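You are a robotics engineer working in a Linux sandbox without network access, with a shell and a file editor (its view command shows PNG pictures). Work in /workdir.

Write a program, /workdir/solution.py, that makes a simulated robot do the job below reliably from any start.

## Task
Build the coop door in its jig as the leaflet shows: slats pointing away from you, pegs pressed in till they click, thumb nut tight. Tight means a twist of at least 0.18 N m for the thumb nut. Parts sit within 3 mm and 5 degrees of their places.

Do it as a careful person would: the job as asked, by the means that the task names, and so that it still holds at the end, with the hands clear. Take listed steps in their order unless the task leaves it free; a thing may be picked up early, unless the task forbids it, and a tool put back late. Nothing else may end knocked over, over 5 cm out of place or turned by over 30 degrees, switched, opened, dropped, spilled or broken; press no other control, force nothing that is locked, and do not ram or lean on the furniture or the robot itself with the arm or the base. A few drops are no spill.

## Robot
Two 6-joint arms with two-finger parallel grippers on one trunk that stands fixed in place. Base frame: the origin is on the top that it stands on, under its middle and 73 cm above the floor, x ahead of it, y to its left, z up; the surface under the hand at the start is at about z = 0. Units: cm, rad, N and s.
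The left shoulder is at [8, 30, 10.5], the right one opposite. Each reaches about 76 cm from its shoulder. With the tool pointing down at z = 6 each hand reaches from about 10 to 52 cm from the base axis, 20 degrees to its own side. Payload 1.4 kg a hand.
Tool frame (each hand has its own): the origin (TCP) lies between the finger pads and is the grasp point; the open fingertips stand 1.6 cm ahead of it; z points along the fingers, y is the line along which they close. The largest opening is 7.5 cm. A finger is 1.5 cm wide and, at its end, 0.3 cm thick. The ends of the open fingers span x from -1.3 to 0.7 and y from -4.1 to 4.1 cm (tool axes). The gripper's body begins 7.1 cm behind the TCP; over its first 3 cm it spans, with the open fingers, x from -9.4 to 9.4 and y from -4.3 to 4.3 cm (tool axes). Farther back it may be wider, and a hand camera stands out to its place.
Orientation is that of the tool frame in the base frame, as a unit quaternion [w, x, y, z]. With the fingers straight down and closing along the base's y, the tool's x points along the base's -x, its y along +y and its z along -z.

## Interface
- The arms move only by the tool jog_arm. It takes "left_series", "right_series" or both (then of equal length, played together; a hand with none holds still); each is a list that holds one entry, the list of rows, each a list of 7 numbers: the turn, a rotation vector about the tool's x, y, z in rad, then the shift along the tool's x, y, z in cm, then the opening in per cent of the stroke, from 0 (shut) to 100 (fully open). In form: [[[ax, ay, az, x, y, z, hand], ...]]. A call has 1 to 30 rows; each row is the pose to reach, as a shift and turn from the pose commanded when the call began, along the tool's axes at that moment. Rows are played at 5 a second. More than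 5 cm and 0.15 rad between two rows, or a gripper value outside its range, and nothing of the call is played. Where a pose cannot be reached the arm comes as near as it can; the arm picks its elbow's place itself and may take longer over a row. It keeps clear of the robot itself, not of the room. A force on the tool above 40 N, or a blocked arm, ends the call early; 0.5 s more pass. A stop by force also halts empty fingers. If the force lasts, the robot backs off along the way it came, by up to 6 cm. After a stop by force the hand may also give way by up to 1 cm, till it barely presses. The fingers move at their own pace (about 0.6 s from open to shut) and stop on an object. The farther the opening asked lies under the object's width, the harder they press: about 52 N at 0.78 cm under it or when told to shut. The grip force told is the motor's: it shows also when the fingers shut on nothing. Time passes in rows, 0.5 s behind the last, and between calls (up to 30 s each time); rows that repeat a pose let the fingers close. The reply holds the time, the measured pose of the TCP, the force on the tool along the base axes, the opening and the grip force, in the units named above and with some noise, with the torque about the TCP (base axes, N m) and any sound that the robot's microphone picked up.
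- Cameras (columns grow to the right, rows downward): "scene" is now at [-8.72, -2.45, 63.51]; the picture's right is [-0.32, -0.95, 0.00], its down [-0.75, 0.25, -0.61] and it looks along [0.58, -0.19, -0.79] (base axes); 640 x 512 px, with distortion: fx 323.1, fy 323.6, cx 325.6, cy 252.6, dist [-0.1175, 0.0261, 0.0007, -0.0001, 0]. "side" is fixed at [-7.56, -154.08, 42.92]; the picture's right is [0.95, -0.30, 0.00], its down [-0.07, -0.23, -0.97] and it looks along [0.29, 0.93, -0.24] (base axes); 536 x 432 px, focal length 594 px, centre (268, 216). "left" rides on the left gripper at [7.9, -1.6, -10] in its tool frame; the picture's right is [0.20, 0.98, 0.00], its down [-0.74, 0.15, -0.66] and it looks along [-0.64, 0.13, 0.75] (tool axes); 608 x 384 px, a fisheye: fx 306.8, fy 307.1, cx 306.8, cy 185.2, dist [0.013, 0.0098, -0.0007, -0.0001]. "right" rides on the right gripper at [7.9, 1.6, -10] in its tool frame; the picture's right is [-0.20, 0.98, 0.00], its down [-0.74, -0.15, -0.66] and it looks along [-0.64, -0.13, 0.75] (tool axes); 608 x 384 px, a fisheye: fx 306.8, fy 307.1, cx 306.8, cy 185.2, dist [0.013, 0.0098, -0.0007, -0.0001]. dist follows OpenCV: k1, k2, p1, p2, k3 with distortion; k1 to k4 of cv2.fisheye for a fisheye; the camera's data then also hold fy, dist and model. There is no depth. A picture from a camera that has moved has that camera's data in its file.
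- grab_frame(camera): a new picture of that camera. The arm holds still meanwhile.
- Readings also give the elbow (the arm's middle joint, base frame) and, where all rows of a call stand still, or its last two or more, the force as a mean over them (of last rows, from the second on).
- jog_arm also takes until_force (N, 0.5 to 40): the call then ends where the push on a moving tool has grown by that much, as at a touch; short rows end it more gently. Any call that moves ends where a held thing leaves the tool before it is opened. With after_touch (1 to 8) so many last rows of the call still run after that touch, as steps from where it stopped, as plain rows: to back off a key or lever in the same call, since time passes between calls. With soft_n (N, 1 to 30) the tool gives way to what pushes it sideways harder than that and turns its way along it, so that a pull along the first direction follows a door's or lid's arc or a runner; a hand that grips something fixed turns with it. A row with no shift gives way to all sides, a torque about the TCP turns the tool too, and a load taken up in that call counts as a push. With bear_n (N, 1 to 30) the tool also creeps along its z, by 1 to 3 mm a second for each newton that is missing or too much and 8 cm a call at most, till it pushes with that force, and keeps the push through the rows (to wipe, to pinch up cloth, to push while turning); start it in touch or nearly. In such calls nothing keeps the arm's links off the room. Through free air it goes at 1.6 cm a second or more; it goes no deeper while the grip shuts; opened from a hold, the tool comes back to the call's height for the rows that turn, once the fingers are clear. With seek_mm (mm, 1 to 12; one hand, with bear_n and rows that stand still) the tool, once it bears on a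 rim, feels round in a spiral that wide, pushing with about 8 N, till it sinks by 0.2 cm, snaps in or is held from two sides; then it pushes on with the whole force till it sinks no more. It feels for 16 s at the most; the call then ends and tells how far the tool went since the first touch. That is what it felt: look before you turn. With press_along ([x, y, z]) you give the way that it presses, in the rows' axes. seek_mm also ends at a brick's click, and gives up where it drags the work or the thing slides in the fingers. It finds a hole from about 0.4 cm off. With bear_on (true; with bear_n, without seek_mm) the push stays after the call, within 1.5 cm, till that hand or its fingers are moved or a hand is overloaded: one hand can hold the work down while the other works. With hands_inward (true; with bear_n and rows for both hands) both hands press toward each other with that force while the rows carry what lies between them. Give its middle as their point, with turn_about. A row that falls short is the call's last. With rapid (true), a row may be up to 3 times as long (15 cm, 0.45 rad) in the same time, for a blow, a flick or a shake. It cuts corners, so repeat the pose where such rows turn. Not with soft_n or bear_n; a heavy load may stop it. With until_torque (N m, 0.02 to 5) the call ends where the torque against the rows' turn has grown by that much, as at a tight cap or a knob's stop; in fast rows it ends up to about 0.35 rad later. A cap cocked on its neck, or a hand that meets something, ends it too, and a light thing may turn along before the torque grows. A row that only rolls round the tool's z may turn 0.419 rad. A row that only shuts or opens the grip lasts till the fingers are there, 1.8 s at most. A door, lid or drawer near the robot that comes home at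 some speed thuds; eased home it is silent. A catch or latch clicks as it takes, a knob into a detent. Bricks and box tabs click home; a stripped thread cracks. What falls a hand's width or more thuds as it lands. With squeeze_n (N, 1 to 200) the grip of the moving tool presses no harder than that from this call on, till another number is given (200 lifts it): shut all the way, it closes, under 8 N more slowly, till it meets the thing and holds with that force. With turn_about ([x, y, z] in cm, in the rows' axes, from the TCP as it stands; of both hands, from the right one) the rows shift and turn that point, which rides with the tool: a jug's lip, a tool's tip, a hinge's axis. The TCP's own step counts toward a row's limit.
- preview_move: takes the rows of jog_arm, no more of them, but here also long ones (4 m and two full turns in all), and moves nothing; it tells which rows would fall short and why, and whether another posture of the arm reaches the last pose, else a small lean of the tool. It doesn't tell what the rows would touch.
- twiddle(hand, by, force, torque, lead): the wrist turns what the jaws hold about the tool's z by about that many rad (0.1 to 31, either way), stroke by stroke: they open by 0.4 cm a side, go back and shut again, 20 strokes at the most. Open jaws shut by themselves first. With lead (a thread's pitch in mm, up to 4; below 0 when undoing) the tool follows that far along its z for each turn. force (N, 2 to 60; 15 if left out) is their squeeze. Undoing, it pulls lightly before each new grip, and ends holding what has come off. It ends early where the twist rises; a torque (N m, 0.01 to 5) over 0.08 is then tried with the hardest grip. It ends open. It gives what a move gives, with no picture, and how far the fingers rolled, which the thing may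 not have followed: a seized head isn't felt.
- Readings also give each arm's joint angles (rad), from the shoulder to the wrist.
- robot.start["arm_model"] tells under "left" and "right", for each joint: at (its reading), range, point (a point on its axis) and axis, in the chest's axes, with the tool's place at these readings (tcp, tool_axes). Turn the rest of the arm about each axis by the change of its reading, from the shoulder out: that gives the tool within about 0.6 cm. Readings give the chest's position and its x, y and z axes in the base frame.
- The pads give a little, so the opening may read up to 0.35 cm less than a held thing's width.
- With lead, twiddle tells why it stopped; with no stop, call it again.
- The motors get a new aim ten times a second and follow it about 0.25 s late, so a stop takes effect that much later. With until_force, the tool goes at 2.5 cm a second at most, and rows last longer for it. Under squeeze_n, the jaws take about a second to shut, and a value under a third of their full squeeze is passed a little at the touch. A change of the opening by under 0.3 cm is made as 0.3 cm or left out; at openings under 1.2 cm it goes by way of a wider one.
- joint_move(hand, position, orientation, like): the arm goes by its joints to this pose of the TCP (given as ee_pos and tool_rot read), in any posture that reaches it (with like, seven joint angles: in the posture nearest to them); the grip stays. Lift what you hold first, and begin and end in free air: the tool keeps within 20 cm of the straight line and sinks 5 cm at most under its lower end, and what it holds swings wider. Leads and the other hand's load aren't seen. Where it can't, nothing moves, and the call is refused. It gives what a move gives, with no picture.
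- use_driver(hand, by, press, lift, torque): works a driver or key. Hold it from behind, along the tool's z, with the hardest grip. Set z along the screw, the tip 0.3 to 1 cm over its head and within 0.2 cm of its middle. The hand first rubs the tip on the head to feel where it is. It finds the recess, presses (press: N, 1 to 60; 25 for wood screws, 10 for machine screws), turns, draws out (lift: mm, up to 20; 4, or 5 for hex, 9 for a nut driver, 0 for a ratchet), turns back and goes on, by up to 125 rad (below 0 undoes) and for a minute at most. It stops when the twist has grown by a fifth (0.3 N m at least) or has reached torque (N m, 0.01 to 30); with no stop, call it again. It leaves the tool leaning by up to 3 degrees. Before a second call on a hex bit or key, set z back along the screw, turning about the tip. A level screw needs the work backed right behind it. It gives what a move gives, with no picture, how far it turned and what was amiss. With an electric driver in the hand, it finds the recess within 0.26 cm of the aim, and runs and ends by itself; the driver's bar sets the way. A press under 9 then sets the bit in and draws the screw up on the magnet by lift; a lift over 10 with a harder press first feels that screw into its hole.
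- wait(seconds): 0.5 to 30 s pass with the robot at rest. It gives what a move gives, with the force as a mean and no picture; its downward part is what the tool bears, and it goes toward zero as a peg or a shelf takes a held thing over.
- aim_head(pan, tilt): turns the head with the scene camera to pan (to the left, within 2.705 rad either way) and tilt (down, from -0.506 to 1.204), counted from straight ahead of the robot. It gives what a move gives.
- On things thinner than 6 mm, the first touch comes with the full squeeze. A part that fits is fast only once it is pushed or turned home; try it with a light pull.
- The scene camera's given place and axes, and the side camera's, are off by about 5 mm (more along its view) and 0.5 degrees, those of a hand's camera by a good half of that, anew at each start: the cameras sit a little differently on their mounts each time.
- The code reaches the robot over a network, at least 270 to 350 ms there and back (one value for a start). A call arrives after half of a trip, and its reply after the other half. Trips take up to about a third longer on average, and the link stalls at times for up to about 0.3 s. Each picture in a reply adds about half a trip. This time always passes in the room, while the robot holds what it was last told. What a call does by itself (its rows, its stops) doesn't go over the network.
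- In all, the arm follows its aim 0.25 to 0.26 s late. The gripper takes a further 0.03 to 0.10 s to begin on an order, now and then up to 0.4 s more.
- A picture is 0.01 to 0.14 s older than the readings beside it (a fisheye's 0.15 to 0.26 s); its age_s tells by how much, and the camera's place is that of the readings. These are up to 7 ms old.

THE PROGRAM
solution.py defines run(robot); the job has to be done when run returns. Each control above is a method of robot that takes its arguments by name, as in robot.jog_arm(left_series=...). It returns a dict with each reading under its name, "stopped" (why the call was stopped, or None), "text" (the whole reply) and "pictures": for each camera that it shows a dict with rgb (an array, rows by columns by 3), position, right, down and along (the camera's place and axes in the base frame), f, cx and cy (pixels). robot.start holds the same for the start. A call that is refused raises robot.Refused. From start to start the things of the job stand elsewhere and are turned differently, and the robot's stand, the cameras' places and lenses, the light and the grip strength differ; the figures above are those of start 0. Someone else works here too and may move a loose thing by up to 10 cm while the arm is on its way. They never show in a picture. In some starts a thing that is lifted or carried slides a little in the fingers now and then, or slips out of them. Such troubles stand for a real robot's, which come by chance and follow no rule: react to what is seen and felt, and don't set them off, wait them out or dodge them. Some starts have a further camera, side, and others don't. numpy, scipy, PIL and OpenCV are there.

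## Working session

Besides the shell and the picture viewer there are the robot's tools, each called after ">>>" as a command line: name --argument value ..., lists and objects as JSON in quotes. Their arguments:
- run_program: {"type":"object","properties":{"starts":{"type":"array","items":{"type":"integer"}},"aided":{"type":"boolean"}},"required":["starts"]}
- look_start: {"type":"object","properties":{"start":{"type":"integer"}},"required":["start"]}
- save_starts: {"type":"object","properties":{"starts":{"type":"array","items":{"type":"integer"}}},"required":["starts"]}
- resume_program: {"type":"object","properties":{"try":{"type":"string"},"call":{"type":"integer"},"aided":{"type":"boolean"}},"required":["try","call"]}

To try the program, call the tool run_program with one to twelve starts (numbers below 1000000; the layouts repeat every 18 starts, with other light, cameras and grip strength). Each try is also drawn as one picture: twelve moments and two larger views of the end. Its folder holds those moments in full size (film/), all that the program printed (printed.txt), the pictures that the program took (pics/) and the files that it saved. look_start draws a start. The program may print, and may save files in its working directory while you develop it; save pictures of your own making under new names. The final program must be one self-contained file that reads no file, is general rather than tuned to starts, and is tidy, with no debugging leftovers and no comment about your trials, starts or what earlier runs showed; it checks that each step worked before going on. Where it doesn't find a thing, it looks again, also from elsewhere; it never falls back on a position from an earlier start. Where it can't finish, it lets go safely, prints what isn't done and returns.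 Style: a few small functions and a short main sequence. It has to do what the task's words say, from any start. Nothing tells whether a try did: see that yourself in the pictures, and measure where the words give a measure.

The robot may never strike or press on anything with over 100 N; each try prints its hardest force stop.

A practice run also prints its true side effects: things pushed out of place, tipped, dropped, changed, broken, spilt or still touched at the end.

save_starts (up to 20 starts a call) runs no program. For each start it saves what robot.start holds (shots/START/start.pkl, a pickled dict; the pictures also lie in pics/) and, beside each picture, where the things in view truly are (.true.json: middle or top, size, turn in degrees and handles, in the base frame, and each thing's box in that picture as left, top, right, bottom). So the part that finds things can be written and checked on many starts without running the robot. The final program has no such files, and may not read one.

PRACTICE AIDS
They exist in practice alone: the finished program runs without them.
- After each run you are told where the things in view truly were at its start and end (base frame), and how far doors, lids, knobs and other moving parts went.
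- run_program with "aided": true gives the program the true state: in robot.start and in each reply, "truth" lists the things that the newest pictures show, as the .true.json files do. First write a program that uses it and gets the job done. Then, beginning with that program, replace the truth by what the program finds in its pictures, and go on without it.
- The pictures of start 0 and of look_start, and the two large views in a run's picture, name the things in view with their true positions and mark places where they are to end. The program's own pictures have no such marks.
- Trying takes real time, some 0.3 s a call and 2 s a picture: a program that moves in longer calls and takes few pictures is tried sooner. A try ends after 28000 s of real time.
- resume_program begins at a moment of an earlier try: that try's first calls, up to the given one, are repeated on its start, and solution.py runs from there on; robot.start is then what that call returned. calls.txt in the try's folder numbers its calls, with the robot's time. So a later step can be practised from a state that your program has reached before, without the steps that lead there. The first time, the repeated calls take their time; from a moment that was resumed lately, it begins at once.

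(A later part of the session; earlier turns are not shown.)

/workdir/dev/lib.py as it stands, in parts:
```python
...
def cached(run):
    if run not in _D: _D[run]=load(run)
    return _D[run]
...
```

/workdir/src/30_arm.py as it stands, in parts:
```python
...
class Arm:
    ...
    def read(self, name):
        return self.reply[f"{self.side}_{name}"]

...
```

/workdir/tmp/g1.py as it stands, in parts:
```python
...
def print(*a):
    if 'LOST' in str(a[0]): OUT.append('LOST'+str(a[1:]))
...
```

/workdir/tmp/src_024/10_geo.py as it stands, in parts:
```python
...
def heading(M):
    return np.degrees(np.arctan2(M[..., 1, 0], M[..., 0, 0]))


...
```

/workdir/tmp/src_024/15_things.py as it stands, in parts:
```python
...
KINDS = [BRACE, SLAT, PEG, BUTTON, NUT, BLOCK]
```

```bash
cd /workdir && cat src/75_carry.py src/80_steps.py src/90_main.py
```

```text
# ---------------------------------------------------------------- taking and carrying

EMPTY = 0.35      # fingers that shut further than this hold nothing


class Held:
    """A thing in a hand: its pose in the tool frame, and the opening at which it was gripped."""

    def __init__(self, arm, kind, M):
        self.arm, self.kind, self.pose, self.width, self.seen = arm, kind, M, arm.read("gripper_width"), False

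    def there(self):
        return self.arm.read("gripper_width") > EMPTY

    def tool_for(self, goal):
        """The tool pose that puts the thing at the goal."""
        return goal @ inv(self.pose)

    def where(self):
        return self.arm.where() @ self.pose


def measure_hold(bench, freedom):
    """Measures how the held thing sits in the hand, where a picture shows it. Returns the picture."""
    held = bench.held
    view = bench.snap(held.arm)
    hand = view.pose @ inv(held.arm.eye())
    M, shown, agreed = fit_pose(view, held.kind, hand @ held.pose, np.array(freedom), (0.35, 0.25, 0.15))
    print('   hold', held.kind.name, 'shown %.2f agreed %.2f' % (shown, agreed), twist(inv(hand @ held.pose) @ M) * [57.3, 57.3, 57.3, 1, 1, 1])      # DEV
    held.seen = agreed > 0.4
    if held.seen:
        held.pose = inv(hand) @ M
    return view


def take(bench, arm, kind, M, grip, opening):
    """Shuts the fingers on a thing at M, with a grip given in its axes. None if they don't find it there."""
    arm.opening = opening
    bench.travel(arm, up(HOVER) @ M @ grip)
    if arm.settle(M @ grip, within=0.2) < 0.5:
        width = arm.shut()
        held = Held(arm, kind, inv(grip) @ pose(M[:3, :3].T @ (M @ grip - arm.where())[:3, 3] * [1, 0, 1]))
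        print('   take', kind.name, M[:3, 3], round(heading(M)), 'off', (arm.where() - M @ grip)[:3, 3], 'width', held.width)      # DEV
        if EMPTY < width < opening - 0.15:
            bench.held = held
            return held
        arm.grip(opening)
    else:
        arm.barred = np.r_[arm.barred, [arm.solve(M @ grip)[0]]]
    arm.move(up(HOVER) @ M @ grip, 1.2)


def pick(bench, thing, plan):
    """Grips a loose thing and lifts it. A long one that seems to have been shifted lengthwise gets one more look."""
    held = take(bench, plan.arm, thing.kind, thing.pose, plan.grip, plan.opening)
    if held is None:
        raise Lost
    if thing.kind.length > 10:
        meant = held.pose
        measure_hold(bench, [0.5, 0.1, 0.05, 0, 0.002, 0.01])
        bench.in_doubt = not bench.in_doubt and (not held.seen or norm((meant - held.pose)[:3, 3]) > 0.8)
        held.pose = meant
        if bench.in_doubt:
            let_go(bench)
            raise Lost
    bench.things.remove(thing)
    held.arm.move(up(HOVER) @ held.arm.aim(), 1.2)
    return held


def bring(bench, goal, settle=True):
    """Carries the held thing to a pose in free air."""
    held = bench.held
    if held.there():
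        bench.travel(held.arm, held.tool_for(goal), carry(held.pose, skin(held.kind)), settle)
    if not held.there():
        raise Lost


def let_go(bench, margin=1.0):
    held, bench.held = bench.held, None
    held.arm.grip(min(held.width + margin, 7.5))
    held.arm.move(up(HOVER) @ held.arm.aim(), 1.2)


def lay(bench, spot):
    """Puts the held thing down on the table."""
    held = bench.held
    bring(bench, up(HOVER) @ spot, False)
    held.arm.move(held.tool_for(up(0.05) @ spot), 1.0, True)
    bench.things.append(Thing(held.kind, spot))
    let_go(bench, 1.4)


def drag(bench, thing, plan):
    """Draws a thing along the table with the fingers' ends on its top."""
    arm, begin, end = plan.arm, thing.pose @ plan.grip, plan.spot @ plan.grip
    arm.opening = plan.opening
    bench.travel(arm, up(HOVER) @ begin)
    arm.settle(up(0.4) @ begin)
    for goal, pace in ((up(-0.4) @ begin, 0.3), (up(-0.4) @ end, 0.5), (up(HOVER) @ end, 1.2)):
        arm.move(goal, pace)
        print('   drag', (arm.where() - goal)[:3, 3], arm.read('wrist_force'))      # DEV
    thing.pose = plan.spot


def free_hand(bench):
    """Lays down what a hand still holds, or notes where it fell."""
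    held = bench.held
    if held and held.there():
        held.arm.move(up(HOVER) @ held.arm.aim(), 1.2)
        alike = held.pose @ about(2, np.arange(0.0, 360, held.kind.period))
        held.pose = alike[norm((WORK_GRIPS[held.kind][0] @ alike)[:, :3, :3] - np.eye(3), axis=(1, 2)).argmin()]
        spots, worth = free_spots(bench.right, held.kind, bench.solids())
        score = np.minimum(rate(held.arm, held.tool_for(spots), held.width + 1.4, bench.solids()), worth)
        lay(bench, spots[(score - norm((spots - held.where())[:, :2, 3], axis=1) / 300).argmax()])
    elif held:
        bench.things.append(Thing(held.kind, flat(*held.where()[:2, 3], 0, heading(held.where()))))
        bench.held = None


def make_plan(bench, thing, arms):
    solids = bench.solids(thing)
    plan = plan_grip(bench.right, thing.kind, thing.pose, solids) if bench.right in arms else Plan(-9)
    if plan.score < 0.25:
        plan = plan_relay(bench.right, arms, thing.kind, thing.pose, solids)
    if plan.score < -1.3:
        plan = best_of([plan] + [plan_drag(arm, thing.kind, thing.pose, solids) for arm in arms])
    return plan


def choose(bench, kind):
    """The thing of a kind to take next, and how: one that can be built in as it lies, else the easiest to move."""
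    things = sorted(bench.all(kind), key=lambda thing: norm(thing.pose[:2, 3] - bench.frame[:2, 3]))
    direct = [plan_grip(bench.right, kind, thing.pose, bench.solids(thing)).score > 0.25 for thing in things]
    plans = []
    for thing in [thing for thing, fit in zip(things, direct) if fit] or things:
        plans.append((thing, make_plan(bench, thing, bench.arms if thing.pose[1, 3] > 0 else [bench.right])))
        if plans[-1][1].score > 0.25:
            break
    return max(plans, key=lambda pair: pair[1].score)


def fetch(bench, kind):
    """Takes a thing of this kind in a work grip, after laying it down more handily where that is needed."""
    for _ in range(8):
        if not bench.all(kind):
            bench.search(kind)
        if not bench.all(kind):
            raise Trouble(f"no {kind.name} is to be found")
        thing, first = choose(bench, kind)
        if first.score < -3:
            raise Trouble(f"the {kind.name} is out of reach")
        thing = bench.look(first.arm, thing, thing.pose @ first.grip)
        plan = make_plan(bench, thing, [first.arm]) if thing else Plan(-9)
        if plan.score < min(first.score, 0) - 0.4:
            continue
        if plan.drag:
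            drag(bench, thing, plan)
            continue
        held = pick(bench, thing, plan)
        if plan.spot is not None:
            lay(bench, plan.spot)
        elif abs(held.width - kind.width) < 0.65:
            return held
        else:
            free_hand(bench)
    raise Lost


# ---------------------------------------------------------------- the steps

TIGHT = 0.32      # N m on the nut, with a margin over the 0.18 asked
TAPS = sorted(zip(*combos(range(-3, 4), range(-3, 4))), key=lambda tap: np.hypot(tap[0] - 0.1, 1.2 * tap[1]))


def glide(held, goals, pace=0.5, rock=0.6):
    """Takes a held thing through poses, whatever it touches, and rocks it there. Returns how far above the last it stays."""
    arm = held.arm
    rows = arm.rows(arm.solve(held.tool_for(np.array(goals)), arm.q)[0], pace)
    ahead = rows + FRICTION * np.tanh(np.diff([arm.q] + rows, axis=0) / 0.0005)
    arm.play(list(ahead) + (arm.shake(rows[-1], rock) if rock else rows[-1:]))
    print('   glide', (held.where() - goals[-1])[:3, 3], np.degrees(twist(inv(goals[-1]) @ held.where())[:3]), 'F', arm.read('wrist_force'), arm.read('ft_torque'), arm.read('gripper_width'))      # DEV
    if abs(arm.read("gripper_width") - held.width) > 0.5:
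        raise Lost
    return (held.where() - goals[-1])[2, 3]


def best_seat(bench, seats, height=0.0):
    """Of some poses that are all right for the held thing, the handiest, as judged at a height above them."""
    held = bench.held
    tools = held.tool_for(up(height) @ seats)
    score = rate(held.arm, tools, held.width + 1, bench.solids()) - np.abs(held.arm.solve(tools)[0][:, 5]) / 50
    return seats[score.argmax()]


def aside(held, goal, ahead, left=0.0, above=0.0):
    """The goal, shifted away from the hand's camera, to its left and upward."""
    yaw = heading(held.tool_for(goal)) + 180
    return flat(0, 0, 0, yaw) @ flat(ahead, left, above) @ flat(0, 0, 0, -yaw) @ goal


def enter(held, mouth, step, dip, tries):
    """Lowers a part into its hole or onto its stud, tapping round the place till it dips. Returns the pose at the mouth."""
    for ahead, left in TAPS[:tries]:
        goal = aside(held, mouth, step * ahead, step * left)
        held.arm.settle(held.tool_for(up(0.4) @ goal))
        if glide(held, [up(-dip) @ goal], 0.3, 0.5) < 0.47 * dip:
            return goal
        glide(held, [up(0.5) @ goal], rock=0)
    raise Lost


def misplaced(kind, M, seat):
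    turned = abs(wrap(heading(M) - heading(seat), kind.period))
    return turned > 3 or np.abs(carry(M, kind.points) - carry(seat, kind.points)).max() > 0.45


def leave(bench, seat, *astray):
    """Lets the held part go and looks at it. If it isn't at its seat, as at one of the poses 'astray', takes it up again."""
    held = bench.held
    let_go(bench, 0.9)
    M = bench.inspect(held.kind, [seat, *astray])
    if not misplaced(held.kind, M, seat):
        bench.fixed += [(seat, piece) for piece in held.kind.pieces]
    elif take(bench, held.arm, held.kind, M, inv(held.pose), held.width + 1.1):
        raise Lost
    else:
        raise Trouble(f"the {held.kind.name} lies askew")


def fit_brace(bench):
    """Pushes the brace's far end into its corner, then swings the other against the frame's long side and lowers it there."""
    held = fetch(bench, BRACE)
    seat = best_seat(bench, bench.frame @ flat(0, 0, BRACE_SEAT, np.array([-58.0, 122.0])), 3)
    way = -np.sign(held.pose[0, 0])
    tip = flat(way * BRACE.length / 2, 0)

    def slanted(ahead, height, pitch, yaw=0.0, roll=0.0):
        shift = flat(way * ahead, way * max(ahead, 0) / 4, height, yaw)
        return seat @ tip @ shift @ about(1, way * pitch) @ about(0, way * roll) @ inv(tip)

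    bring(bench, slanted(-1, 2.5, 7, -2), False)
    held.arm.settle(held.tool_for(slanted(-1, 0.7, 6, -2)))
    glide(held, [slanted(1.2, 0.7, 6, -2)], 0.3)
    glide(held, [slanted(1.2, 1.0, -0.8, yaw, 4) for yaw in (-2.5, 3)], 0.2)
    glide(held, [slanted(1.2, 1.0, -0.8, 2.2)], 0.2)
    if glide(held, [slanted(1.0, -0.1, -0.5, 1.5), slanted(0.3, -0.2, 0)], 0.3) > 0.45:
        raise Lost
    leave(bench, seat, slanted(0, 0, 3.3))


def fit_slat(bench, groove):
    """Draws a slat back against the stop and lowers it into its groove."""
    held, seat = fetch(bench, SLAT), bench.frame @ flat(0, groove, FRAME_TOP)
    bring(bench, seat @ flat(0.6, 3, 2.5))
    measure_hold(bench, [1.0, 0.1, 0.15, 0, 0.05, 0.01])
    held.arm.move(held.tool_for(seat @ flat(0.6, 0, 2)))
    held.arm.settle(held.tool_for(seat @ flat(0.6, 0, 0.6)))
    glide(held, [seat @ flat(-0.7, 0, 0.5)])
    glide(held, [seat @ flat(-0.7, y, -0.15) for y in (0, 0.6, -0.6, 0)], 0.3)
    glide(held, [seat @ flat(-0.4, 0, -0.05)])
    leave(bench, seat)


def sink(held, mouth):
    """Pushes a peg on through its slat into the frame, steering against the wrist's give and stirring where it catches."""
    upright, steer = mouth @ PEG_LYING, np.zeros(6)
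    for depth, radius in ((1.5, 0), (1.9, 0), (2.2, 0), (2.4, 0), (2.2, 0.4), (2.4, 0.6), (2.6, 0)):
        way = np.c_[np.r_[circle(radius, 6 if radius else 0), [(0, 0)]], np.full(7 if radius else 1, -depth)]
        glide(held, upright @ pose(way + steer[3:], steer[:3]) @ inv(PEG_LYING), 0.3, 0.5)
        off = twist(inv(upright) @ held.where() @ PEG_LYING)
        print('   sink', depth, radius, off * [57.3, 57.3, 57.3, 1, 1, 1])      # DEV
        if off[5] < -1.6:
            break
        steer -= off * [0.8, 0.8, 0, 0.8, 0.8, 0]
    glide(held, [up(off[5] + 0.1) @ mouth], 0.3, 0.5)
    if off[5] > -0.95:
        raise Lost


def stand_peg(bench, mouth):
    """Brings a peg to its hole and sets its tip into the slat. Returns the peg's pose at the hole's mouth."""
    held = fetch(bench, PEG)
    goal = best_seat(bench, flat(*mouth, np.arange(0, 360, 10.0)) @ inv(PEG_LYING), -1.75)
    bring(bench, aside(held, goal, 2.7, 0, 0.9))
    place = find_hole(measure_hold(bench, [0.02, 0.02, 0.5, 0, 0, 0]), flat(*mouth))
    print('   hole', None if place is None else place - mouth)      # DEV
    if place is None:
        raise Lost
    return enter(held, pose(place - mouth) @ goal, 0.25, 0.85, 5)


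def press(bench, place):
    """Presses a standing peg with the shut fingers' ends till it clicks. Returns how far above its home they got."""
    arm, steer = bench.right, np.zeros(2)
    yaw, tilt = combos(np.arange(0, 360, 30), [0, 5, 10, 15])
    tools = tool(*place, DOOR_TOP + 1.2, yaw, tilt) @ pose([-0.2, 0, -1.6])
    home = tools[(rate(arm, tools, 0, bench.solids()) - norm((tools - arm.aim())[:, :3, :3], axis=(1, 2)) / 20 - tilt / 30).argmax()]
    arm.opening = 0
    bench.travel(arm, up(3) @ home)
    arm.settle(up(1.8) @ home)
    for depth in np.arange(-0.8, 2.5, 0.35):
        clicked = "snap" in arm.sounds
        moved = arm.move(flat(*steer, -depth) @ home, 0.3)
        off, force = (arm.where() - home)[:3, 3], arm.read("wrist_force")[2]
        steer = np.clip(steer - 0.6 * off[:2], -0.9, 0.9)
        print('   press %.1f' % depth, off, arm.read('wrist_force'), arm.sounds, round(heading(home) + 180), round(np.degrees(np.arccos(-home[2, 2]))))      # DEV
        if clicked or not moved or force > 32 or norm(off[:2]) > 0.6 or off[2] < -0.7:
            break
    arm.move(up(HOVER) @ home, 1.2)
    return off[2]


def fit_peg(bench, hole):
    """Stands a peg in its hole and presses it home. One that doesn't click is taken by its head and set in anew."""
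    arm, mouth = bench.right, carry(bench.frame, [[*hole[:2], DOOR_TOP]])[0]
    if bench.standing is None:
        goal, arm.sounds = stand_peg(bench, mouth), ""
    else:
        goal, stands, grip = bench.standing
        if take(bench, arm, PEG, stands, grip, PEG.width + 1.2):
            bench.standing = None
    if bench.held:
        sink(bench.held, goal)
        bench.standing = goal, bench.held.where(), inv(bench.held.pose)
        let_go(bench, 0.9)
    height = press(bench, (goal @ PEG_LYING)[:2, 3])
    if "snap" in arm.sounds or height < -0.7:
        bench.standing = None
    if "snap" not in arm.sounds:
        raise Lost
    bench.fixed.append((flat(*mouth[:2], DOOR_TOP - 2.6), UPRIGHT_PEG[0]))


def fit_button(bench):
    """Slips the turn button down the stud, along the slats."""
    held = fetch(bench, BUTTON)
    seat = best_seat(bench, bench.frame @ flat(*STUD, BOSS_TOP, np.array([0.0, 180.0])), 3)
    mouth = up(STUD_TOP - BOSS_TOP) @ seat
    bring(bench, up(0.9) @ mouth)
    measure_hold(bench, [1, 0.02, 0.02, 0, 0.03, 0.01])
    goal = enter(held, mouth, 0.14, 0.65, 31)
    for depth in (1.7, STUD_TOP - BOSS_TOP + 0.1):
        if glide(held, [up(-depth) @ goal], 0.3) > 0.5:
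            raise Lost
    bench.stud = held.where()[:2, 3]
    leave(bench, seat)


def roll(arm, place, begin, end, **options):
    """Turns the upright tool about its own axis, from one yaw to another."""
    rows = arm.rows(arm.solve(tool(*place, np.linspace(begin, end, int(abs(end - begin) / 6.5) + 2)[1:]))[0], 1)
    return arm.play(rows + rows[-1:], **options)


def regrip(arm, place, yaw):
    """Lets the nut go and takes it by other flats, as far back as the wrist allows. Returns the new yaw."""
    back = yaw + 45 * ((100 - yaw) // 45)
    arm.grip(NUT.width + 1)
    roll(arm, place, yaw, back)
    arm.settle(tool(*place, back))
    if abs(arm.grip(0) - NUT.width) > 0.6:
        raise Trouble("the thumb nut isn't on its stud")
    return back


def screw_down(arm, place):
    """Turns the nut stroke by stroke till it seats, then little by little till it is tight."""
    yaw, drag = regrip(arm, place, -90.0), [0.08]
    for _ in range(30):
        if roll(arm, place, yaw, -90, until_torque=0.12):
            drag.append(arm.read("ft_torque")[2])
            print('   stroke', arm.where()[:3, 3] - place, arm.read('wrist_force'), arm.read('ft_torque'), arm.read('gripper_width'))      # DEV
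            yaw = regrip(arm, place, -90.0)
            continue
        yaw, twists = wrap(heading(arm.where()) + 180), [0, 0]
        yaw = regrip(arm, place, yaw) if yaw < -40 else yaw
        for yaw in yaw - np.arange(2, 48, 2.5):
            q = arm.solve(tool(*place, yaw), arm.q)[0]
            arm.play([q] + arm.shake(q, 0.5))
            twists.append(arm.read("ft_torque")[2] - np.median(drag))
            print('   tight %.1f %.1f %.2f' % (yaw, wrap(heading(arm.where()) + 180), twists[-1]), arm.read('wrist_force'), arm.read('gripper_width'), arm.sounds)      # DEV
            if np.mean(twists[-2:]) > TIGHT:
                return
        yaw = regrip(arm, place, yaw)
    raise Trouble("the thumb nut doesn't get tight")


def fit_nut(bench):
    """Starts the thumb nut on the stud and screws it down."""
    held, seat = fetch(bench, NUT), bench.frame @ flat(*STUD, BOSS_TOP)
    mouth = flat(*bench.stud, STUD_TOP, heading(tool(0, 0, 0) @ held.pose))
    bring(bench, up(0.9) @ mouth)
    measure_hold(bench, [1, 0.02, 0.02, 0, 0, 0])
    goal = enter(held, mouth, 0.14, 0.65, 31)
    glide(held, [up(-1.0) @ goal], 0.3, 0.5)
    try:
        roll(held.arm, np.r_[goal[:2, 3], held.tool_for(up(-0.9) @ goal)[2, 3]], 0, -90, until_torque=0.12)
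        screw_down(held.arm, np.r_[goal[:2, 3], BOSS_TOP + BUTTON.height + 2.3])
    finally:
        let_go(bench, 1.3)
    bench.fixed.append((up(BUTTON.height) @ seat, NUT.points))
    if misplaced(BUTTON, bench.inspect(BUTTON, [seat]), seat):
        raise Trouble("the turn button has turned with the nut")


# ---------------------------------------------------------------- the job

def persist(bench, step, *args):
    """Does a step, anew where it miscarries."""
    for _ in range(6):
        try:
            free_hand(bench)
            return step(bench, *args)
        except Lost:
            print('   LOST', _tb.format_exc().split('\n')[-5:-3])      # DEV
    raise Trouble("it keeps going wrong")


STEPS = ([("survey", Bench.survey), ("brace", fit_brace)]
         + [(f"slat {number}", fit_slat, groove) for number, groove in enumerate(GROOVES, 1)]
         + [(f"peg {number}", fit_peg, hole) for number, hole in enumerate(HOLES, 1)]
         + [("turn button", fit_button), ("thumb nut", fit_nut)])


def stand_clear(bench):
    """Lays down what is still held and draws both arms back."""
    for action in (free_hand, lambda _: bench.park(bench.right), lambda _: bench.park(bench.left)):
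        try:
            action(bench)
        except (Lost, Trouble, bench.robot.Refused):
            print("An arm couldn't be drawn back all the way.")


def run(robot):
    bench, steps = Bench(robot), list(STEPS)
    try:
        while steps:
            persist(bench, *steps[0][1:])
            steps.pop(0)
    except Exception as reason:
        print(f"Not done: {', '.join(step[0] for step in steps)} ({reason}).")
    stand_clear(bench)
```

```bash
cd /workdir && cat dev/build.sh dev/rs.py dev/e7.py dev/tail.py dev/lib.py dev/ed.py tmp/g1.py tmp/s2.py
```

```text
#!/bin/bash
# usage: dev/build.sh [extra files...]   (dev build, with logger)
cd /workdir; cat src/[0-9]*.py "$@" dev/tail.py > solution.py; python3 -m py_compile solution.py && wc -l solution.py
# dev helpers: keep / restore / report
def keep(bench):
    DEV.setdefault('states', {})[len(bench.robot.log) + DEV.get('base', 0)] = dict(frame=bench.frame, fixed=list(bench.fixed), things=[(KINDS.index(t.kind), t.pose, t.distance) for t in bench.things],
        arms=[dict(errors=a.errors, q=a.q, opening=a.opening, tone=a.tone, reply={k: v for k, v in a.reply.items() if k != 'pictures'}) for a in bench.arms])
def report(bench, tag, names=''):
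    v = bench.robot.grab_frame(camera='right')
    print(tag, [(t['name'][-5:], t['centre'], t['yaw'], t['tilt']) for t in v.get('truth') or [] if abs(t['centre'][0] - 37) < 14 and abs(t['centre'][1] + 19) < 16 and names in t['name']])
    keep(bench)
def restore(robot, run, call):
    import pickle
    D = pickle.load(open(f'/workdir/runs/{run}/log.pkl', 'rb')); S = D['extra']['states'][call]
    robot.start = D['start']; DEV['base'] = call
    bench = Bench(robot); bench.frame = S['frame']; bench.fixed += S['fixed'][5:]
    bench.things = [Thing(KINDS[k], M, d) for k, M, d in S['things']]
    for a, s in zip(bench.arms, S['arms']): a.__dict__.update(s)
    return bench
def auto_restore(robot, prefix):
    import pickle, glob
    best = (1e9,)
    for f in glob.glob(f'/workdir/runs/{prefix}*/log.pkl'):
        D = pickle.load(open(f, 'rb'))
        for call in D['extra'].get('states', {}):
            if call > len(D['log']): continue
            p, q = D['log'][call - 1]['reply']['pictures'].get('right'), robot.start['pictures'].get('right')
            best = min(best, (norm(np.array(p['position']) - q['position']) + abs(p['f'] - q['f']), f.split('/')[-2], call))
    print('restored', best)
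    return restore(robot, *best[1:])


def run(robot):
    bench = Bench(robot)
    for name, *step in STEPS:
        print('STEP', name)
        try: persist(bench, *step)
        except (Trouble, robot.Refused) as e:
            print('TROUBLE', name, e); _print('TROUBLE', name, e)
            DEV['bad'] = DEV.get('bad', 0) + 1
            if name in ('survey', 'turn button') or DEV['bad'] > 1: break
        if name == 'survey': print('frame', bench.frame[:2, 3], [t.kind.name[-4:] for t in bench.things])
        report(bench, name, {'survey': 'xx', 'turn button': 'ut', 'thumb nut': 'ut'}.get(name, name.split()[0]))
    else:
        if DEV.get('strip'):
            arm = bench.right; place = np.r_[bench.stud, 8.6]; arm.opening = 4.8; bench.fixed.pop()
            bench.travel(arm, tool(*bench.stud, 12, 90), settle=True); arm.settle(tool(*place, 90)); print('width', arm.grip(0))
            for yaw in np.arange(85, -90, -5.0):
                q = arm.solve(tool(*place, yaw), arm.q)[0]; arm.play([q] + arm.shake(q, 0.5))
                print('strip %.0f %.1f' % (yaw, wrap(heading(arm.where()) + 180)), arm.read('ft_torque')[2], arm.read('gripper_width'), arm.sounds)
                if 'crack' in arm.sounds: break
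            arm.grip(4); arm.move(up(3) @ arm.aim())
    stand_clear(bench)


# ---------------------------------------------------------------- DEV
import pickle as _pk, time as _tm, traceback as _tb
class Logger:
    def __init__(s, robot): s._r = robot; s.start = robot.start; s.log = []; s.Refused = robot.Refused; s.truth = robot.start.get('truth')
    def __getattr__(s, name):
        def call(**k):
            r = getattr(s._r, name)(**k)
            e = dict(r); e['pictures'] = {c: {a: b for a, b in p.items() if a != 'rgb'} for c, p in (r.get('pictures') or {}).items()}
            s.log.append(dict(name=name, args=k, reply=e))
            if r.get('truth'): s.truth = r['truth']
            if r.get('stopped'): print('  [%d] %s stopped: %s' % (len(s.log), name, r['stopped']))
            return r
        return call
_run = run
DEV = {}
_print = print
np.set_printoptions(suppress=True, linewidth=220, precision=2)
def print(*a):
    with open('out.txt', 'a') as f: _print('[%d]' % len(DEV['robot'].log), *a, file=f)
def run(robot):
    r = Logger(robot); DEV['robot'] = r; t = _tm.process_time()
    try: _run(r)
    except Exception as e: print(_tb.format_exc()); _print('CRASH', repr(e)[:100])
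    finally:
        _pk.dump(dict(start=robot.start, log=r.log, extra={k: v for k, v in DEV.items() if k != 'robot'}), open('log.pkl', 'wb'))
        _print('calls', len(r.log), 'cpu %.0f' % (_tm.process_time() - t))
import sys,glob,pickle,json,time,os
from PIL import Image
for f in sorted(glob.glob('/workdir/src/[0-9]*.py')): exec(compile(open(f).read(),f,'exec'))
np.set_printoptions(suppress=True,linewidth=220,precision=2)
def load(run):
    D=pickle.load(open(f'/workdir/runs/{run}/log.pkl','rb')); fs=sorted((f for f in glob.glob(f'/workdir/runs/{run}/pics/*.png') if not os.path.basename(f).startswith('000')),key=lambda f:int(os.path.basename(f).split('_')[0])); i=len(fs)-sum(len(e['reply']['pictures']) for e in D['log'])
    for e in D['log']:
        for c,p in e['reply']['pictures'].items():
            assert c in fs[i],(c,fs[i]); p['file']=fs[i]; i+=1
    return D
def pic(p):
    p=dict(p)
    if 'rgb' not in p: p['rgb']=np.array(Image.open(p['file']).convert('RGB'))
    return p
class Still:
    class Refused(Exception): pass
    def __init__(s,start): s.start=start
def pics(D,cam): return [e['reply']['pictures'][cam] for e in D['log'] if cam in e['reply']['pictures']]
def truth(D):
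    best=[]
    for e in D['log']:
        t=e['reply'].get('truth')
        if t and len(t)>len(best): best=t
    return best
def save(a,f='/workdir/tmp/a.png'): Image.fromarray(np.clip(a,0,255).astype(np.uint8)).save(f)
def tile(ims,cols):
    h=max(i.shape[0] for i in ims); w=max(i.shape[1] for i in ims); W=np.zeros((h*(-(-len(ims)//cols)),w*cols,3),np.float32)
    for k,i in enumerate(ims): W[k//cols*h:k//cols*h+i.shape[0],k%cols*w:k%cols*w+i.shape[1]]=i
    return W

_D={}
def cached(run):
    if run not in _D: _D[run]=load(run)
    return _D[run]
def getview(run,call,side='right'):
    """Calibrated, balanced view of a logged grab; returns arm, view, hand pose."""
    D=cached(run); S=D['extra']['states']; st=S[min(S)]
    arm=D.setdefault('arm'+side,None) or Arm(Still(D['start']),side); D['arm'+side]=arm
    s=st['arms'][side=='left']; arm.errors=s['errors']; arm.tone=s['tone']
    arm.reply=next(e['reply'] for e in D['log'][call-2::-1] if side+'_joint angles' in e['reply']); arm.q=np.array(arm.read('joint angles'))[JOINTS]
    class R:
        def grab_frame(s,camera): return dict(pictures={camera:pic(D['log'][call-1]['reply']['pictures'][camera])})
    arm.robot=R(); view=Bench.snap(None,arm); view.truth=D['log'][call-1]['reply'].get('truth') or []; view.frame=st['frame']; view.fixed=st['fixed']
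    return arm,view,view.pose@inv(arm.eye())
def grabs(run,side='right'): return [i for i,e in enumerate(cached(run)['log'],1) if side in e['reply']['pictures']]
def draw(view,kind,M,im,col):
    p,_=outline(view,kind.pieces,M)
    for u,v in view.pixel(carry(M,np.r_[p,kind.holes])): cv2.circle(im,(int(u*16),int(v*16)),12,col,-1,shift=4)
def crop(view,im,point,half=45,zoom=3):
    u,v=view.pixel(np.array([point]))[0]
    return cv2.resize(cv2.getRectSubPix(np.float32(im),(2*half,2*half),(float(u),float(v))),None,fx=zoom,fy=zoom,interpolation=cv2.INTER_CUBIC)
def sub(f,a,b):
    f='/workdir/'+f; s=open(f).read(); assert s.count(a)==1,(f,s.count(a),a); open(f,'w').write(s.replace(a,b))
# dry run of the steps: kinematic fake, vision stubbed with the truth
exec(open('/workdir/tmp/p1.py').read().split("if __name__")[0]); exec(open('/workdir/dev/fake.py').read().split("if __name__")[0])
import traceback as _tb
_print=print; OUT=[]
def print(*a):
    if 'LOST' in str(a[0]): OUT.append('LOST'+str(a[1:]))
class F2(Fake):
    def jog_arm(s,**k):
        r=Fake.jog_arm(s,**k); s.calls+=1; r['heard']='snap'
        for h in s.M:
            if h+'_series' in k: r[h+'_gripper_width']=max(k[h+'_series'][0][-1][6]*.075,s.w)
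        return r
    def aim_head(s,**k): pass
    w=0; calls=0
def screw_down(arm,place): regrip(arm,place,-90.)
def setup(n):
    r=F2(n,globals()); b=Bench(r); b.find_jig(); T=alltruth(n)
    b.fixed=[(flat(37,-19) if M is b.frame else M,c) for M,c in b.fixed]; b.frame=flat(37,-19)
    b.things=[Thing(k,M) for k in KINDS for M in tposes(T,k)]
    for a in b.arms: a.tone=np.float32([0,.15,.25])
    def notice(view,kinds): return list(b.things)
    b.notice=notice; b.inspect=lambda kind,g: g[0]; return r,b
_pick=pick
def pick(bench,thing,plan):
    OUT.append(thing.kind.name[:2]+('' if plan.spot is None else plan.arm.side[0].upper())+'%.1f'%plan.score+('' if plan.score>0.2 else '[%.0f %.0f %.0f g%.0f l%.0f t%.0f]'%(*thing.pose[:2,3],heading(thing.pose),np.degrees(np.arctan2(-plan.grip[0,1],plan.grip[1,1])),np.degrees(np.arcsin(plan.grip[2,1])),np.degrees(np.arccos(-plan.grip[2,2])))))
    bench.robot.w=span(thing.kind,plan.grip)-.1; return _pick(bench,thing,plan)
def measure_hold(bench,*a): bench.held.seen=True
def find_hole(view,M,*a): return M[:3,3]
_press=press
def press(*a): _press(*a); return True
_bs=best_seat
def best_seat(bench,seats,h=0):
    s=_bs(bench,seats,h); v=rate(bench.held.arm,bench.held.tool_for(up(h)@s[None]),bench.held.width+1,bench.solids())[0]
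    if v<0.3: OUT.append('seat%.1f'%v)
    return s
if __name__=='__main__':
  for n in map(int,sys.argv[1:]):
    r,b=setup(n); t=time.time(); OUT.clear()
    try:
        for st in STEPS[1:]: persist(b,*st[1:])
        stand_clear(b)
    except Trouble as e: OUT.append(repr(e))
    _print(n,r.calls,'%.0fs'%(time.time()-t),' '.join(OUT),flush=True)
import sys,re
# compact summary: s2.py PATTERN RUN...
pat=sys.argv[1]
for run in sys.argv[2:]:
    line=''; on=False; out=[]
    for l in open(f'/workdir/runs/{run}/out.txt'):
        m=re.match(r'\[(\d+)\]\s+(.*)',l)
        if not m: continue
        c,t=m.groups()
        if t.startswith('STEP'):
            if line: out.append(line)
            on=bool(re.search(pat,t)); line=(run.split('start')[1]+' '+c+' '+t[5:]+':') if on else ''
        elif on:
            v=[float(x) for x in re.findall(r'-?\d+\.\d*',t)]
            if t.startswith('take'): line+=' T%s(%.0f,%.0f,z%.1f,w%.1f)'%(c,v[0],v[1],v[5],v[6])
            elif t.startswith('hold'): line+=' H(%.2f,p%.0f,%.2f,%.2f)'%(v[1],v[3],v[5],v[7])
            elif t.startswith('hole'): line+=' o(%.2f,%.2f)'%(v[0],v[1]) if v else ' oNone'
            elif t.startswith('glide'): line+=' g%.2f'%v[2]
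            elif t.startswith('press'): line+=(' p%.1f:%.2f/%.0f'%(v[0],v[3],v[6]) if v[0]<0 and v[0]>-0.2 or 'snap' in t or v[0]>2 or v[3]<-0.6 or abs(v[1])+abs(v[2])>0.6 else '')+('*' if 'snap' in t else '')
            elif t.startswith('inspect'): line+=' I('+re.sub(r"[' ]","",t.split('[')[1][:-2])+' y%.1f %.2f %.2f %.2f)'%tuple(v[-4:])
            elif t.startswith('LOST'): line+=' LOST'+c+t.split()[-1][:-2]
            elif t.startswith('TROUBLE'): line+=' TROUBLE'
            elif 'stopped' in t: line+=' STOP'+c+('slip' if 'left the' in t else '')
    if line: out.append(line)
    for l in out: print(l[:620])
```

```bash
cd /workdir && cat tmp/d10.py tmp/d11.py tmp/n5.py; grep -n "^\[12[0-9]\]\|^\[13[0-9]\]" runs/024_start25/out.txt | cut -c1-250; ls runs
```

```text
exec(open('/workdir/dev/lib.py').read())
dset=pickle.load(open('tmp/dset.pkl','rb')); part=int(sys.argv[1]); out=[]; T=[]
names={PEG:'wooden peg',NUT:'thumb nut',BUTTON:'turn button',BRACE:'pointed brace',BLOCK:'peg block'}
for run,c in dset[part::2]:
    arm,view,hand=getview(run,c)
    for M,corners in view.fixed: view.hide(carry(M,corners))
    off=np.r_[view.frame[:2,3]-[37,-19],0]; eye=view.pose[:3,3]
    for kind in names:
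        tr=[t for t in view.truth if t['name']==names[kind] and t['centre'][2]<1.2]; F=find(view,kind)
        for j,t in enumerate(tr):
            P=np.array(t['centre'])+off; r=min(kind.length/2,6); px=view.pixel(P+np.array([[r,0,0],[-r,0,0],[0,r,0],[0,-r,0],[0,0,0]]))
            if view.sample(px[None])[1].all(): T.append((run,c,kind.name,norm(P[:2]-eye[:2])/eye[2],min([norm(P[:2]-M[:2,3]) for M in F]+[99]),P))
        for M in F:
            out.append((run,c,kind.name,norm(M[:2,3]-eye[:2])/eye[2],min([norm((np.array(t['centre'])+off)[:2]-M[:2,3]) for t in tr]+[99]),M,fit_pose(view,kind,M,reaches=(0.15,))[2],stands_out(view,kind,M)))
pickle.dump((out,T),open(f'tmp/cand{part}.pkl','wb'))
exec(open('/workdir/dev/lib.py').read())
C=[];T=[]
for p in (0,1):
    a,b=pickle.load(open(f'tmp/cand{p}.pkl','rb')); C+=a; T+=b
for k in KINDS:
    c=[x for x in C if x[2]==k.name]; t=[x for x in T if x[2]==k.name]
    if not c: continue
    print(k.name,'found',len(c),'false',sum(x[4]>1.2 for x in c),'recall',*['%d/%d'%(sum(x[4]<1.2 for x in t if a<=x[3]<b),sum(a<=x[3]<b for x in t)) for a,b in ((0,.6),(.6,1.2),(1.2,1.9))],'scores',np.percentile([(x[6]+x[7])/2 for x in c if x[4]<1.2],[0,5,50]))
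    print('  false',[(x[0][-2:],x[1],round(x[3],1),round(x[4],1),round((x[6]+x[7])/2,2)) for x in c if x[4]>1.2][:12])
    print('  missed',[(x[0][-2:],x[1],round(x[3],1),int(x[5][0]),int(x[5][1])) for x in t if x[4]>1.2 and x[3]<1.2][:14])
# survey coverage for pegs
exec(open('/workdir/tmp/m2.py').read().rsplit("if __name__",1)[0])
b=benchat('024_start21',79); arm=b.right
x,y=b.frame[:2,3]-arm.base[:2]
st=list(np.add(FRAME_VIEWS,[np.degrees(np.arctan2(y,x)),np.hypot(x,y),0,0,0]))+TABLE_VIEWS['right']
X,Y=np.meshgrid(np.arange(2,64,1.),np.arange(-78,12,1.),indexing='ij'); P=np.dstack([X,Y,0*X+.6])
def cover(s):
    bearing,radius,h,yaw,tilt=s; xy=arm.base[:2]+radius*np.array([np.cos(np.radians(bearing)),np.sin(np.radians(bearing))])
    q,ok=arm.solve(tool(*xy,h,bearing+yaw,tilt))
    if not ok or clearance(arm,q[None],7.5,b.fixed)[0]<=2: return None
    v=View(cached('024_start21')['start']['pictures']['right']); v.pose=arm.true(q)@arm.eye(); hide_hand(v,arm.true(q),7.5)
    for M,c in b.fixed: v.hide(carry(M,c))
    sh=np.mean([v.sample(v.pixel(P+[*d,0]))[1] for d in circle(1.0,8)],0)
    edge=np.all([(lambda p:(p[...,0]>0)&(p[...,0]<608)&(p[...,1]>0))(v.pixel(P+[*d,0])) for d in circle(2.0,4)],0)
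    return sh*edge*(norm(P[...,:2]-v.pose[:2,3],axis=2)<1.2*v.pose[2,3])
free=gaps(P,b.fixed)>0.3
if __name__=='__main__':
  C=[cover(s) for s in st]; print([c is None for c in C]); C=np.array([c for c in C if c is not None]); n=(C>.6).sum(0)
  for i in range(len(X)-1,-1,-2): print('%2d '%X[i,0]+''.join('#' if not free[i,j] else str(min(n[i,j],9)) for j in range(X.shape[1]-1,-1,-1)))
  need=free&(n<2)&(Y<-12)&(X>10)&(X<58)&(Y>-76); res=[]
  for s in zip(*combos([-20,0,20,40,60],[15,18,21],[11,13],[-60,-30,0,30,60],[-25,-10,0])):
    c=cover(s)
    if c is not None: res.append(((c>.6)[need&(X<22)&(Y>-40)].sum(),s))
  print(need.sum(),(need&(X<22)&(Y>-40)).sum(),[(int(a),np.int32(s).tolist()) for a,s in sorted(res,key=lambda r:-r[0])[:6]])
22:[123]    inspect slat ['0.96'] [ 0.    0.    0.19 -0.04 -0.07  0.  ]
23:[124] slat 1 [(' slat', [37.0, -28.4, 4.0], -90.0, 0)]
24:[124] STEP slat 2
25:[129]   [129] jog_arm stopped: stopped in row 8 (right hand): the force on the tool passed its limit at 51 N (the readings are from after the stop); the commanded pose is now the measured one
26:[130]    LOST ['    held = pick(bench, thing, plan)', '  File "solution.py", line 1151, in pick']
002_start2
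003_start2
004_start0
004_start5
005_start0
006_start10
006_start5
006_start7
007_start10
007_start23
007_start7
008_start2
008_start23
009_start16
009_start17
009_start2
009_start8
010_start2
011_start16
011_start17
011_start2
011_start8
012_start16
012_start17
012_start2
013_start17
014_start17
015_start17
016_start17
017_start17
018_start1
018_start5
018_start7
018_start9
019_start1
019_start9
020_start9
021_start1
021_start16
021_start2
021_start5
021_start7
021_start9
022_start18
022_start20
022_start21
022_start22
022_start24
022_start25
022_start26
022_start28
022_start29
022_start32
022_start34
022_start35
023_start18
023_start22
023_start28
023_start34
024_start20
024_start21
024_start24
024_start25
024_start26
024_start34
025_start21
026_start21
```

```bash
cd /workdir && export OMP_NUM_THREADS=1 && cat > tmp/q1.py <<'E'
exec(open('/workdir/dev/lib.py').read())
D=cached('024_start25')
for i in range(123,133):
    e=D['log'][i-1]; r=e['reply']
    print(i,e['name'],{k:(np.shape(v) if 'series' in k else v) for k,v in e['args'].items()}, r.get('right_ee_pos'), r.get('right_wrist_force'), r.get('right_gripper_width'), r.get('left_ee_pos'), r.get('stopped'))
    if r.get('truth'): print([(t['name'][-5:],t['centre'],t['yaw'],t['tilt']) for t in r['truth'] if 'peg' not in t['name'] or 'block' in t['name']])
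S=D['extra']['states']
for k in (124,):
    print([(KINDS[a].name,M[:3,3].round(1),round(heading(M))) for a,M,d in S[k]['things']])
E
python3 tmp/q1.py; sed -n 24,40p runs/024_start25/out.txt | cut -c1-200
```

```text
123 grab_frame {'camera': 'right'} None None None None None
[('brace', [37.0, -19.1, 2.5], -58.0, 0), (' slat', [37.0, -28.4, 4.0], -90.0, 0), (' slat', [39.1, 13.8, 0.6], -90.0, 0), (' slat', [37.1, 21.3, 0.6], -92.0, 0), (' slat', [47.1, 30.1, 0.6], 93.0, 0), ('utton', [14.3, -42.8, 0.6], -94.0, 0), ('b nut', [42.6, -55.5, 0.8], 179.0, 0), ('frame', [37.1, -19.1, 4.3], -90.0, 0)]
124 grab_frame {'camera': 'right'} None None None None None
[('brace', [37.0, -19.1, 2.5], -58.0, 0), (' slat', [37.0, -28.4, 4.0], -90.0, 0), (' slat', [39.1, 13.8, 0.6], -90.0, 0), (' slat', [37.1, 21.3, 0.6], -92.0, 0), (' slat', [47.1, 30.1, 0.6], 93.0, 0), ('utton', [14.3, -42.8, 0.6], -94.0, 0), ('b nut', [42.6, -55.5, 0.8], 179.0, 0), ('frame', [37.1, -19.1, 4.3], -90.0, 0)]
125 jog_arm {'right_series': (1, 30, 7)} [28.51, 13.93, 7.1] [2.8, 7.1, 2.4] 7.49 [43.4, 30.05, 36.06] None
[('brace', [37.0, -19.1, 2.5], -58.0, 0), (' slat', [37.0, -28.4, 4.0], -90.0, 0), (' slat', [39.1, 13.8, 0.6], -90.0, 0), (' slat', [37.1, 21.3, 0.6], -92.0, 0), (' slat', [47.1, 30.1, 0.6], 93.0, 0), ('utton', [14.3, -42.8, 0.6], -94.0, 0), ('b nut', [42.6, -55.5, 0.8], 179.0, 0), ('frame', [37.1, -19.1, 4.3], -90.0, 0)]
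126 jog_arm {'right_series': (1, 9, 7)} [28.72, 14.16, 7.55] [-0.7, 2.0, 0.7] 7.49 [43.4, 30.05, 36.07] None
[('brace', [37.0, -19.1, 2.5], -58.0, 0), (' slat', [37.0, -28.4, 4.0], -90.0, 0), (' slat', [39.1, 13.8, 0.6], -90.0, 0), (' slat', [37.1, 21.3, 0.6], -92.0, 0), (' slat', [47.1, 30.1, 0.6], 93.0, 0), ('utton', [14.3, -42.8, 0.6], -94.0, 0), ('b nut', [42.6, -55.5, 0.8], 179.0, 0), ('frame', [37.1, -19.1, 4.3], -90.0, 0)]
127 grab_frame {'camera': 'right'} None None None None None
[('brace', [37.0, -19.1, 2.5], -58.0, 0), (' slat', [37.0, -28.4, 4.0], -90.0, 0), (' slat', [39.1, 13.8, 0.6], -90.0, 0), (' slat', [37.1, 21.3, 0.6], -92.0, 0), (' slat', [47.1, 30.1, 0.6], 93.0, 0), ('utton', [14.3, -42.8, 0.6], -94.0, 0), ('b nut', [42.6, -55.5, 0.8], 179.0, 0), ('frame', [37.1, -19.1, 4.3], -90.0, 0)]
128 jog_arm {'right_series': (1, 4, 7)} [34.9, 14.99, 6.6] [0.6, 0.9, 0.4] 6.12 [43.41, 30.04, 36.07] None
[('brace', [37.0, -19.1, 2.5], -58.0, 0), (' slat', [37.0, -28.4, 4.0], -90.0, 0), (' slat', [39.1, 13.8, 0.6], -90.0, 0), (' slat', [37.1, 21.3, 0.6], -92.0, 0), (' slat', [47.1, 30.1, 0.6], 93.0, 0), ('utton', [14.3, -42.8, 0.6], -94.0, 0), ('b nut', [42.6, -55.5, 0.8], 179.0, 0), ('frame', [37.1, -19.1, 4.3], -90.0, 0)]
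129 jog_arm {'right_series': (1, 30, 7)} [34.76, 14.78, 2.41] [1.0, 0.8, 10.4] 6.08 [43.4, 30.08, 36.06] stopped in row 8 (right hand): the force on the tool passed its limit at 51 N (the readings are from after the stop); the commanded pose is now the measured one
[('brace', [37.0, -19.1, 2.5], -58.0, 0), (' slat', [37.0, -28.4, 4.0], -90.0, 0), (' slat', [39.1, 13.8, 0.6], -90.0, 0), (' slat', [37.1, 21.3, 0.6], -92.0, 0), (' slat', [47.1, 30.1, 0.6], 93.0, 0), ('utton', [14.3, -42.8, 0.6], -94.0, 0), ('b nut', [42.6, -55.5, 0.8], 179.0, 0), ('frame', [37.1, -19.1, 4.3], -90.0, 0)]
130 jog_arm {'right_series': (1, 14, 7)} [34.63, 14.9, 2.53] [0.1, -4.9, 5.2] 6.08 [43.39, 30.08, 36.04] None
[('brace', [37.0, -19.1, 2.5], -58.0, 0), (' slat', [37.0, -28.4, 4.0], -90.0, 0), (' slat', [39.1, 13.8, 0.6], -90.0, 0), (' slat', [37.1, 21.3, 0.6], -92.0, 0), (' slat', [47.1, 30.1, 0.6], 93.0, 0), ('utton', [14.3, -42.8, 0.6], -94.0, 0), ('b nut', [42.6, -55.5, 0.8], 179.0, 0), ('frame', [37.1, -19.1, 4.3], -90.0, 0)]
131 jog_arm {'right_series': (1, 30, 7)} [36.22, 13.29, 3.69] [2.5, 4.1, -0.4] 6.12 [43.4, 30.07, 36.03] None
[('brace', [37.0, -19.1, 2.5], -58.0, 0), (' slat', [37.0, -28.4, 4.0], -90.0, 0), (' slat', [39.1, 13.5, 0.6], -90.0, 0), (' slat', [37.1, 21.3, 0.6], -92.0, 0), (' slat', [47.1, 30.1, 0.6], 93.0, 0), ('utton', [14.3, -42.8, 0.6], -94.0, 0), ('b nut', [42.6, -55.5, 0.8], 179.0, 0), ('frame', [37.1, -19.1, 4.3], -90.0, 0)]
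132 jog_arm {'right_series': (1, 6, 7)} [35.33, 11.93, 5.96] [6.8, 10.9, 1.6] 6.12 [43.39, 30.07, 36.03] None
[('brace', [37.0, -19.1, 2.5], -58.0, 0), (' slat', [37.0, -28.4, 4.0], -90.0, 0), (' slat', [39.1, 13.5, 0.6], -90.0, 0), (' slat', [37.1, 21.3, 0.6], -92.0, 0), (' slat', [47.1, 30.1, 0.6], 93.0, 0), ('utton', [14.3, -42.8, 0.6], -94.0, 0), ('b nut', [42.6, -55.5, 0.8], 179.0, 0), ('frame', [37.1, -19.1, 4.3], -90.0, 0)]
[('slat', array([37.2, 22.2,  0. ]), -2), ('slat', array([47.3, 31.1,  0. ]), -177), ('slat', array([39.3, 14.6,  0. ]), 1), ('peg block', array([ 29.1, -56.9,   0. ]), 91), ('peg', array([  6.4, -53.7,   0. ]), 141), ('peg', array([ 37.8, -72.6,   0. ]), 164), ('turn button', array([ 15.1, -42.1,   0. ]), -3), ('peg', array([ 29.1, -37.6,   0. ]), 1), ('peg', array([ 51.2, -57.3,   0. ]), 128), ('peg', array([ 46.2, -48.9,   0. ]), 34), ('peg', array([ 38.5, -56.1,   0. ]), 30), ('peg', array([ 16.2, -54.4,   0. ]), -76), ('peg', array([ 44. , -67.4,   0. ]), -23), ('thumb nut', array([ 43.7, -54.4,   0. ]), -38)]
[124] STEP slat 2
[129]   [129] jog_arm stopped: stopped in row 8 (right hand): the force on the tool passed its limit at 51 N (the readings are from after the stop); the commanded pose is now the measured one
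[130]    LOST ['    held = pick(bench, thing, plan)', '  File "solution.py", line 1151, in pick']
[141]    take slat [39.48 14.36  0.  ] 1 off [ 0.04 -0.11  0.14] width 4.71
[142]    hold slat shown 0.47 agreed 1.00 [-0.    0.14  0.11 -0.24  0.05 -0.  ]
[154]    take slat [26.94  7.61  0.  ] 0 off [ 0.06 -0.04 -0.04] width 4.71
[155]    hold slat shown 0.50 agreed 1.00 [ 0.    0.02  0.14  0.12  0.   -0.03]
[159]    hold slat shown 0.50 agreed 0.90 [-0.    0.22  0.14  0.08  0.02  0.01]
[162]    glide [0.62 0.06 0.15] [-0.01 -1.32 -0.14] F [0.1, -0.8, -1.3] [-0.05, -0.08, -0.04] 4.71
[164]    glide [0.65 0.03 0.21] [-0.13 -1.32 -0.04] F [-1.8, -1.3, 0.9] [0.03, -0.12, 0.03] 4.71
[165]    glide [0.39 0.02 0.11] [-0.14 -0.75 -0.05] F [-4.5, -0.6, -1.9] [-0.01, -0.16, 0.01] 4.71
[169]    inspect slat ['0.76'] [ 0.    0.    0.13 -0.01 -0.02  0.  ]
[170] slat 2 [(' slat', [37.0, -28.4, 4.0], -90.0, 0), (' slat', [37.1, -22.1, 4.0], -90.0, 0)]
[170] STEP slat 3
[177]    take slat [37.34 22.33  0.  ] -2 off [ 0.02 -0.11  0.08] width 4.71
[178]    hold slat shown 0.43 agreed 1.00 [-0.    0.09  0.01 -0.11  0.05  0.03]
[190]    take slat [36.43 10.04  0.  ] -3 off [0.08 0.04 0.14] width 4.71
```

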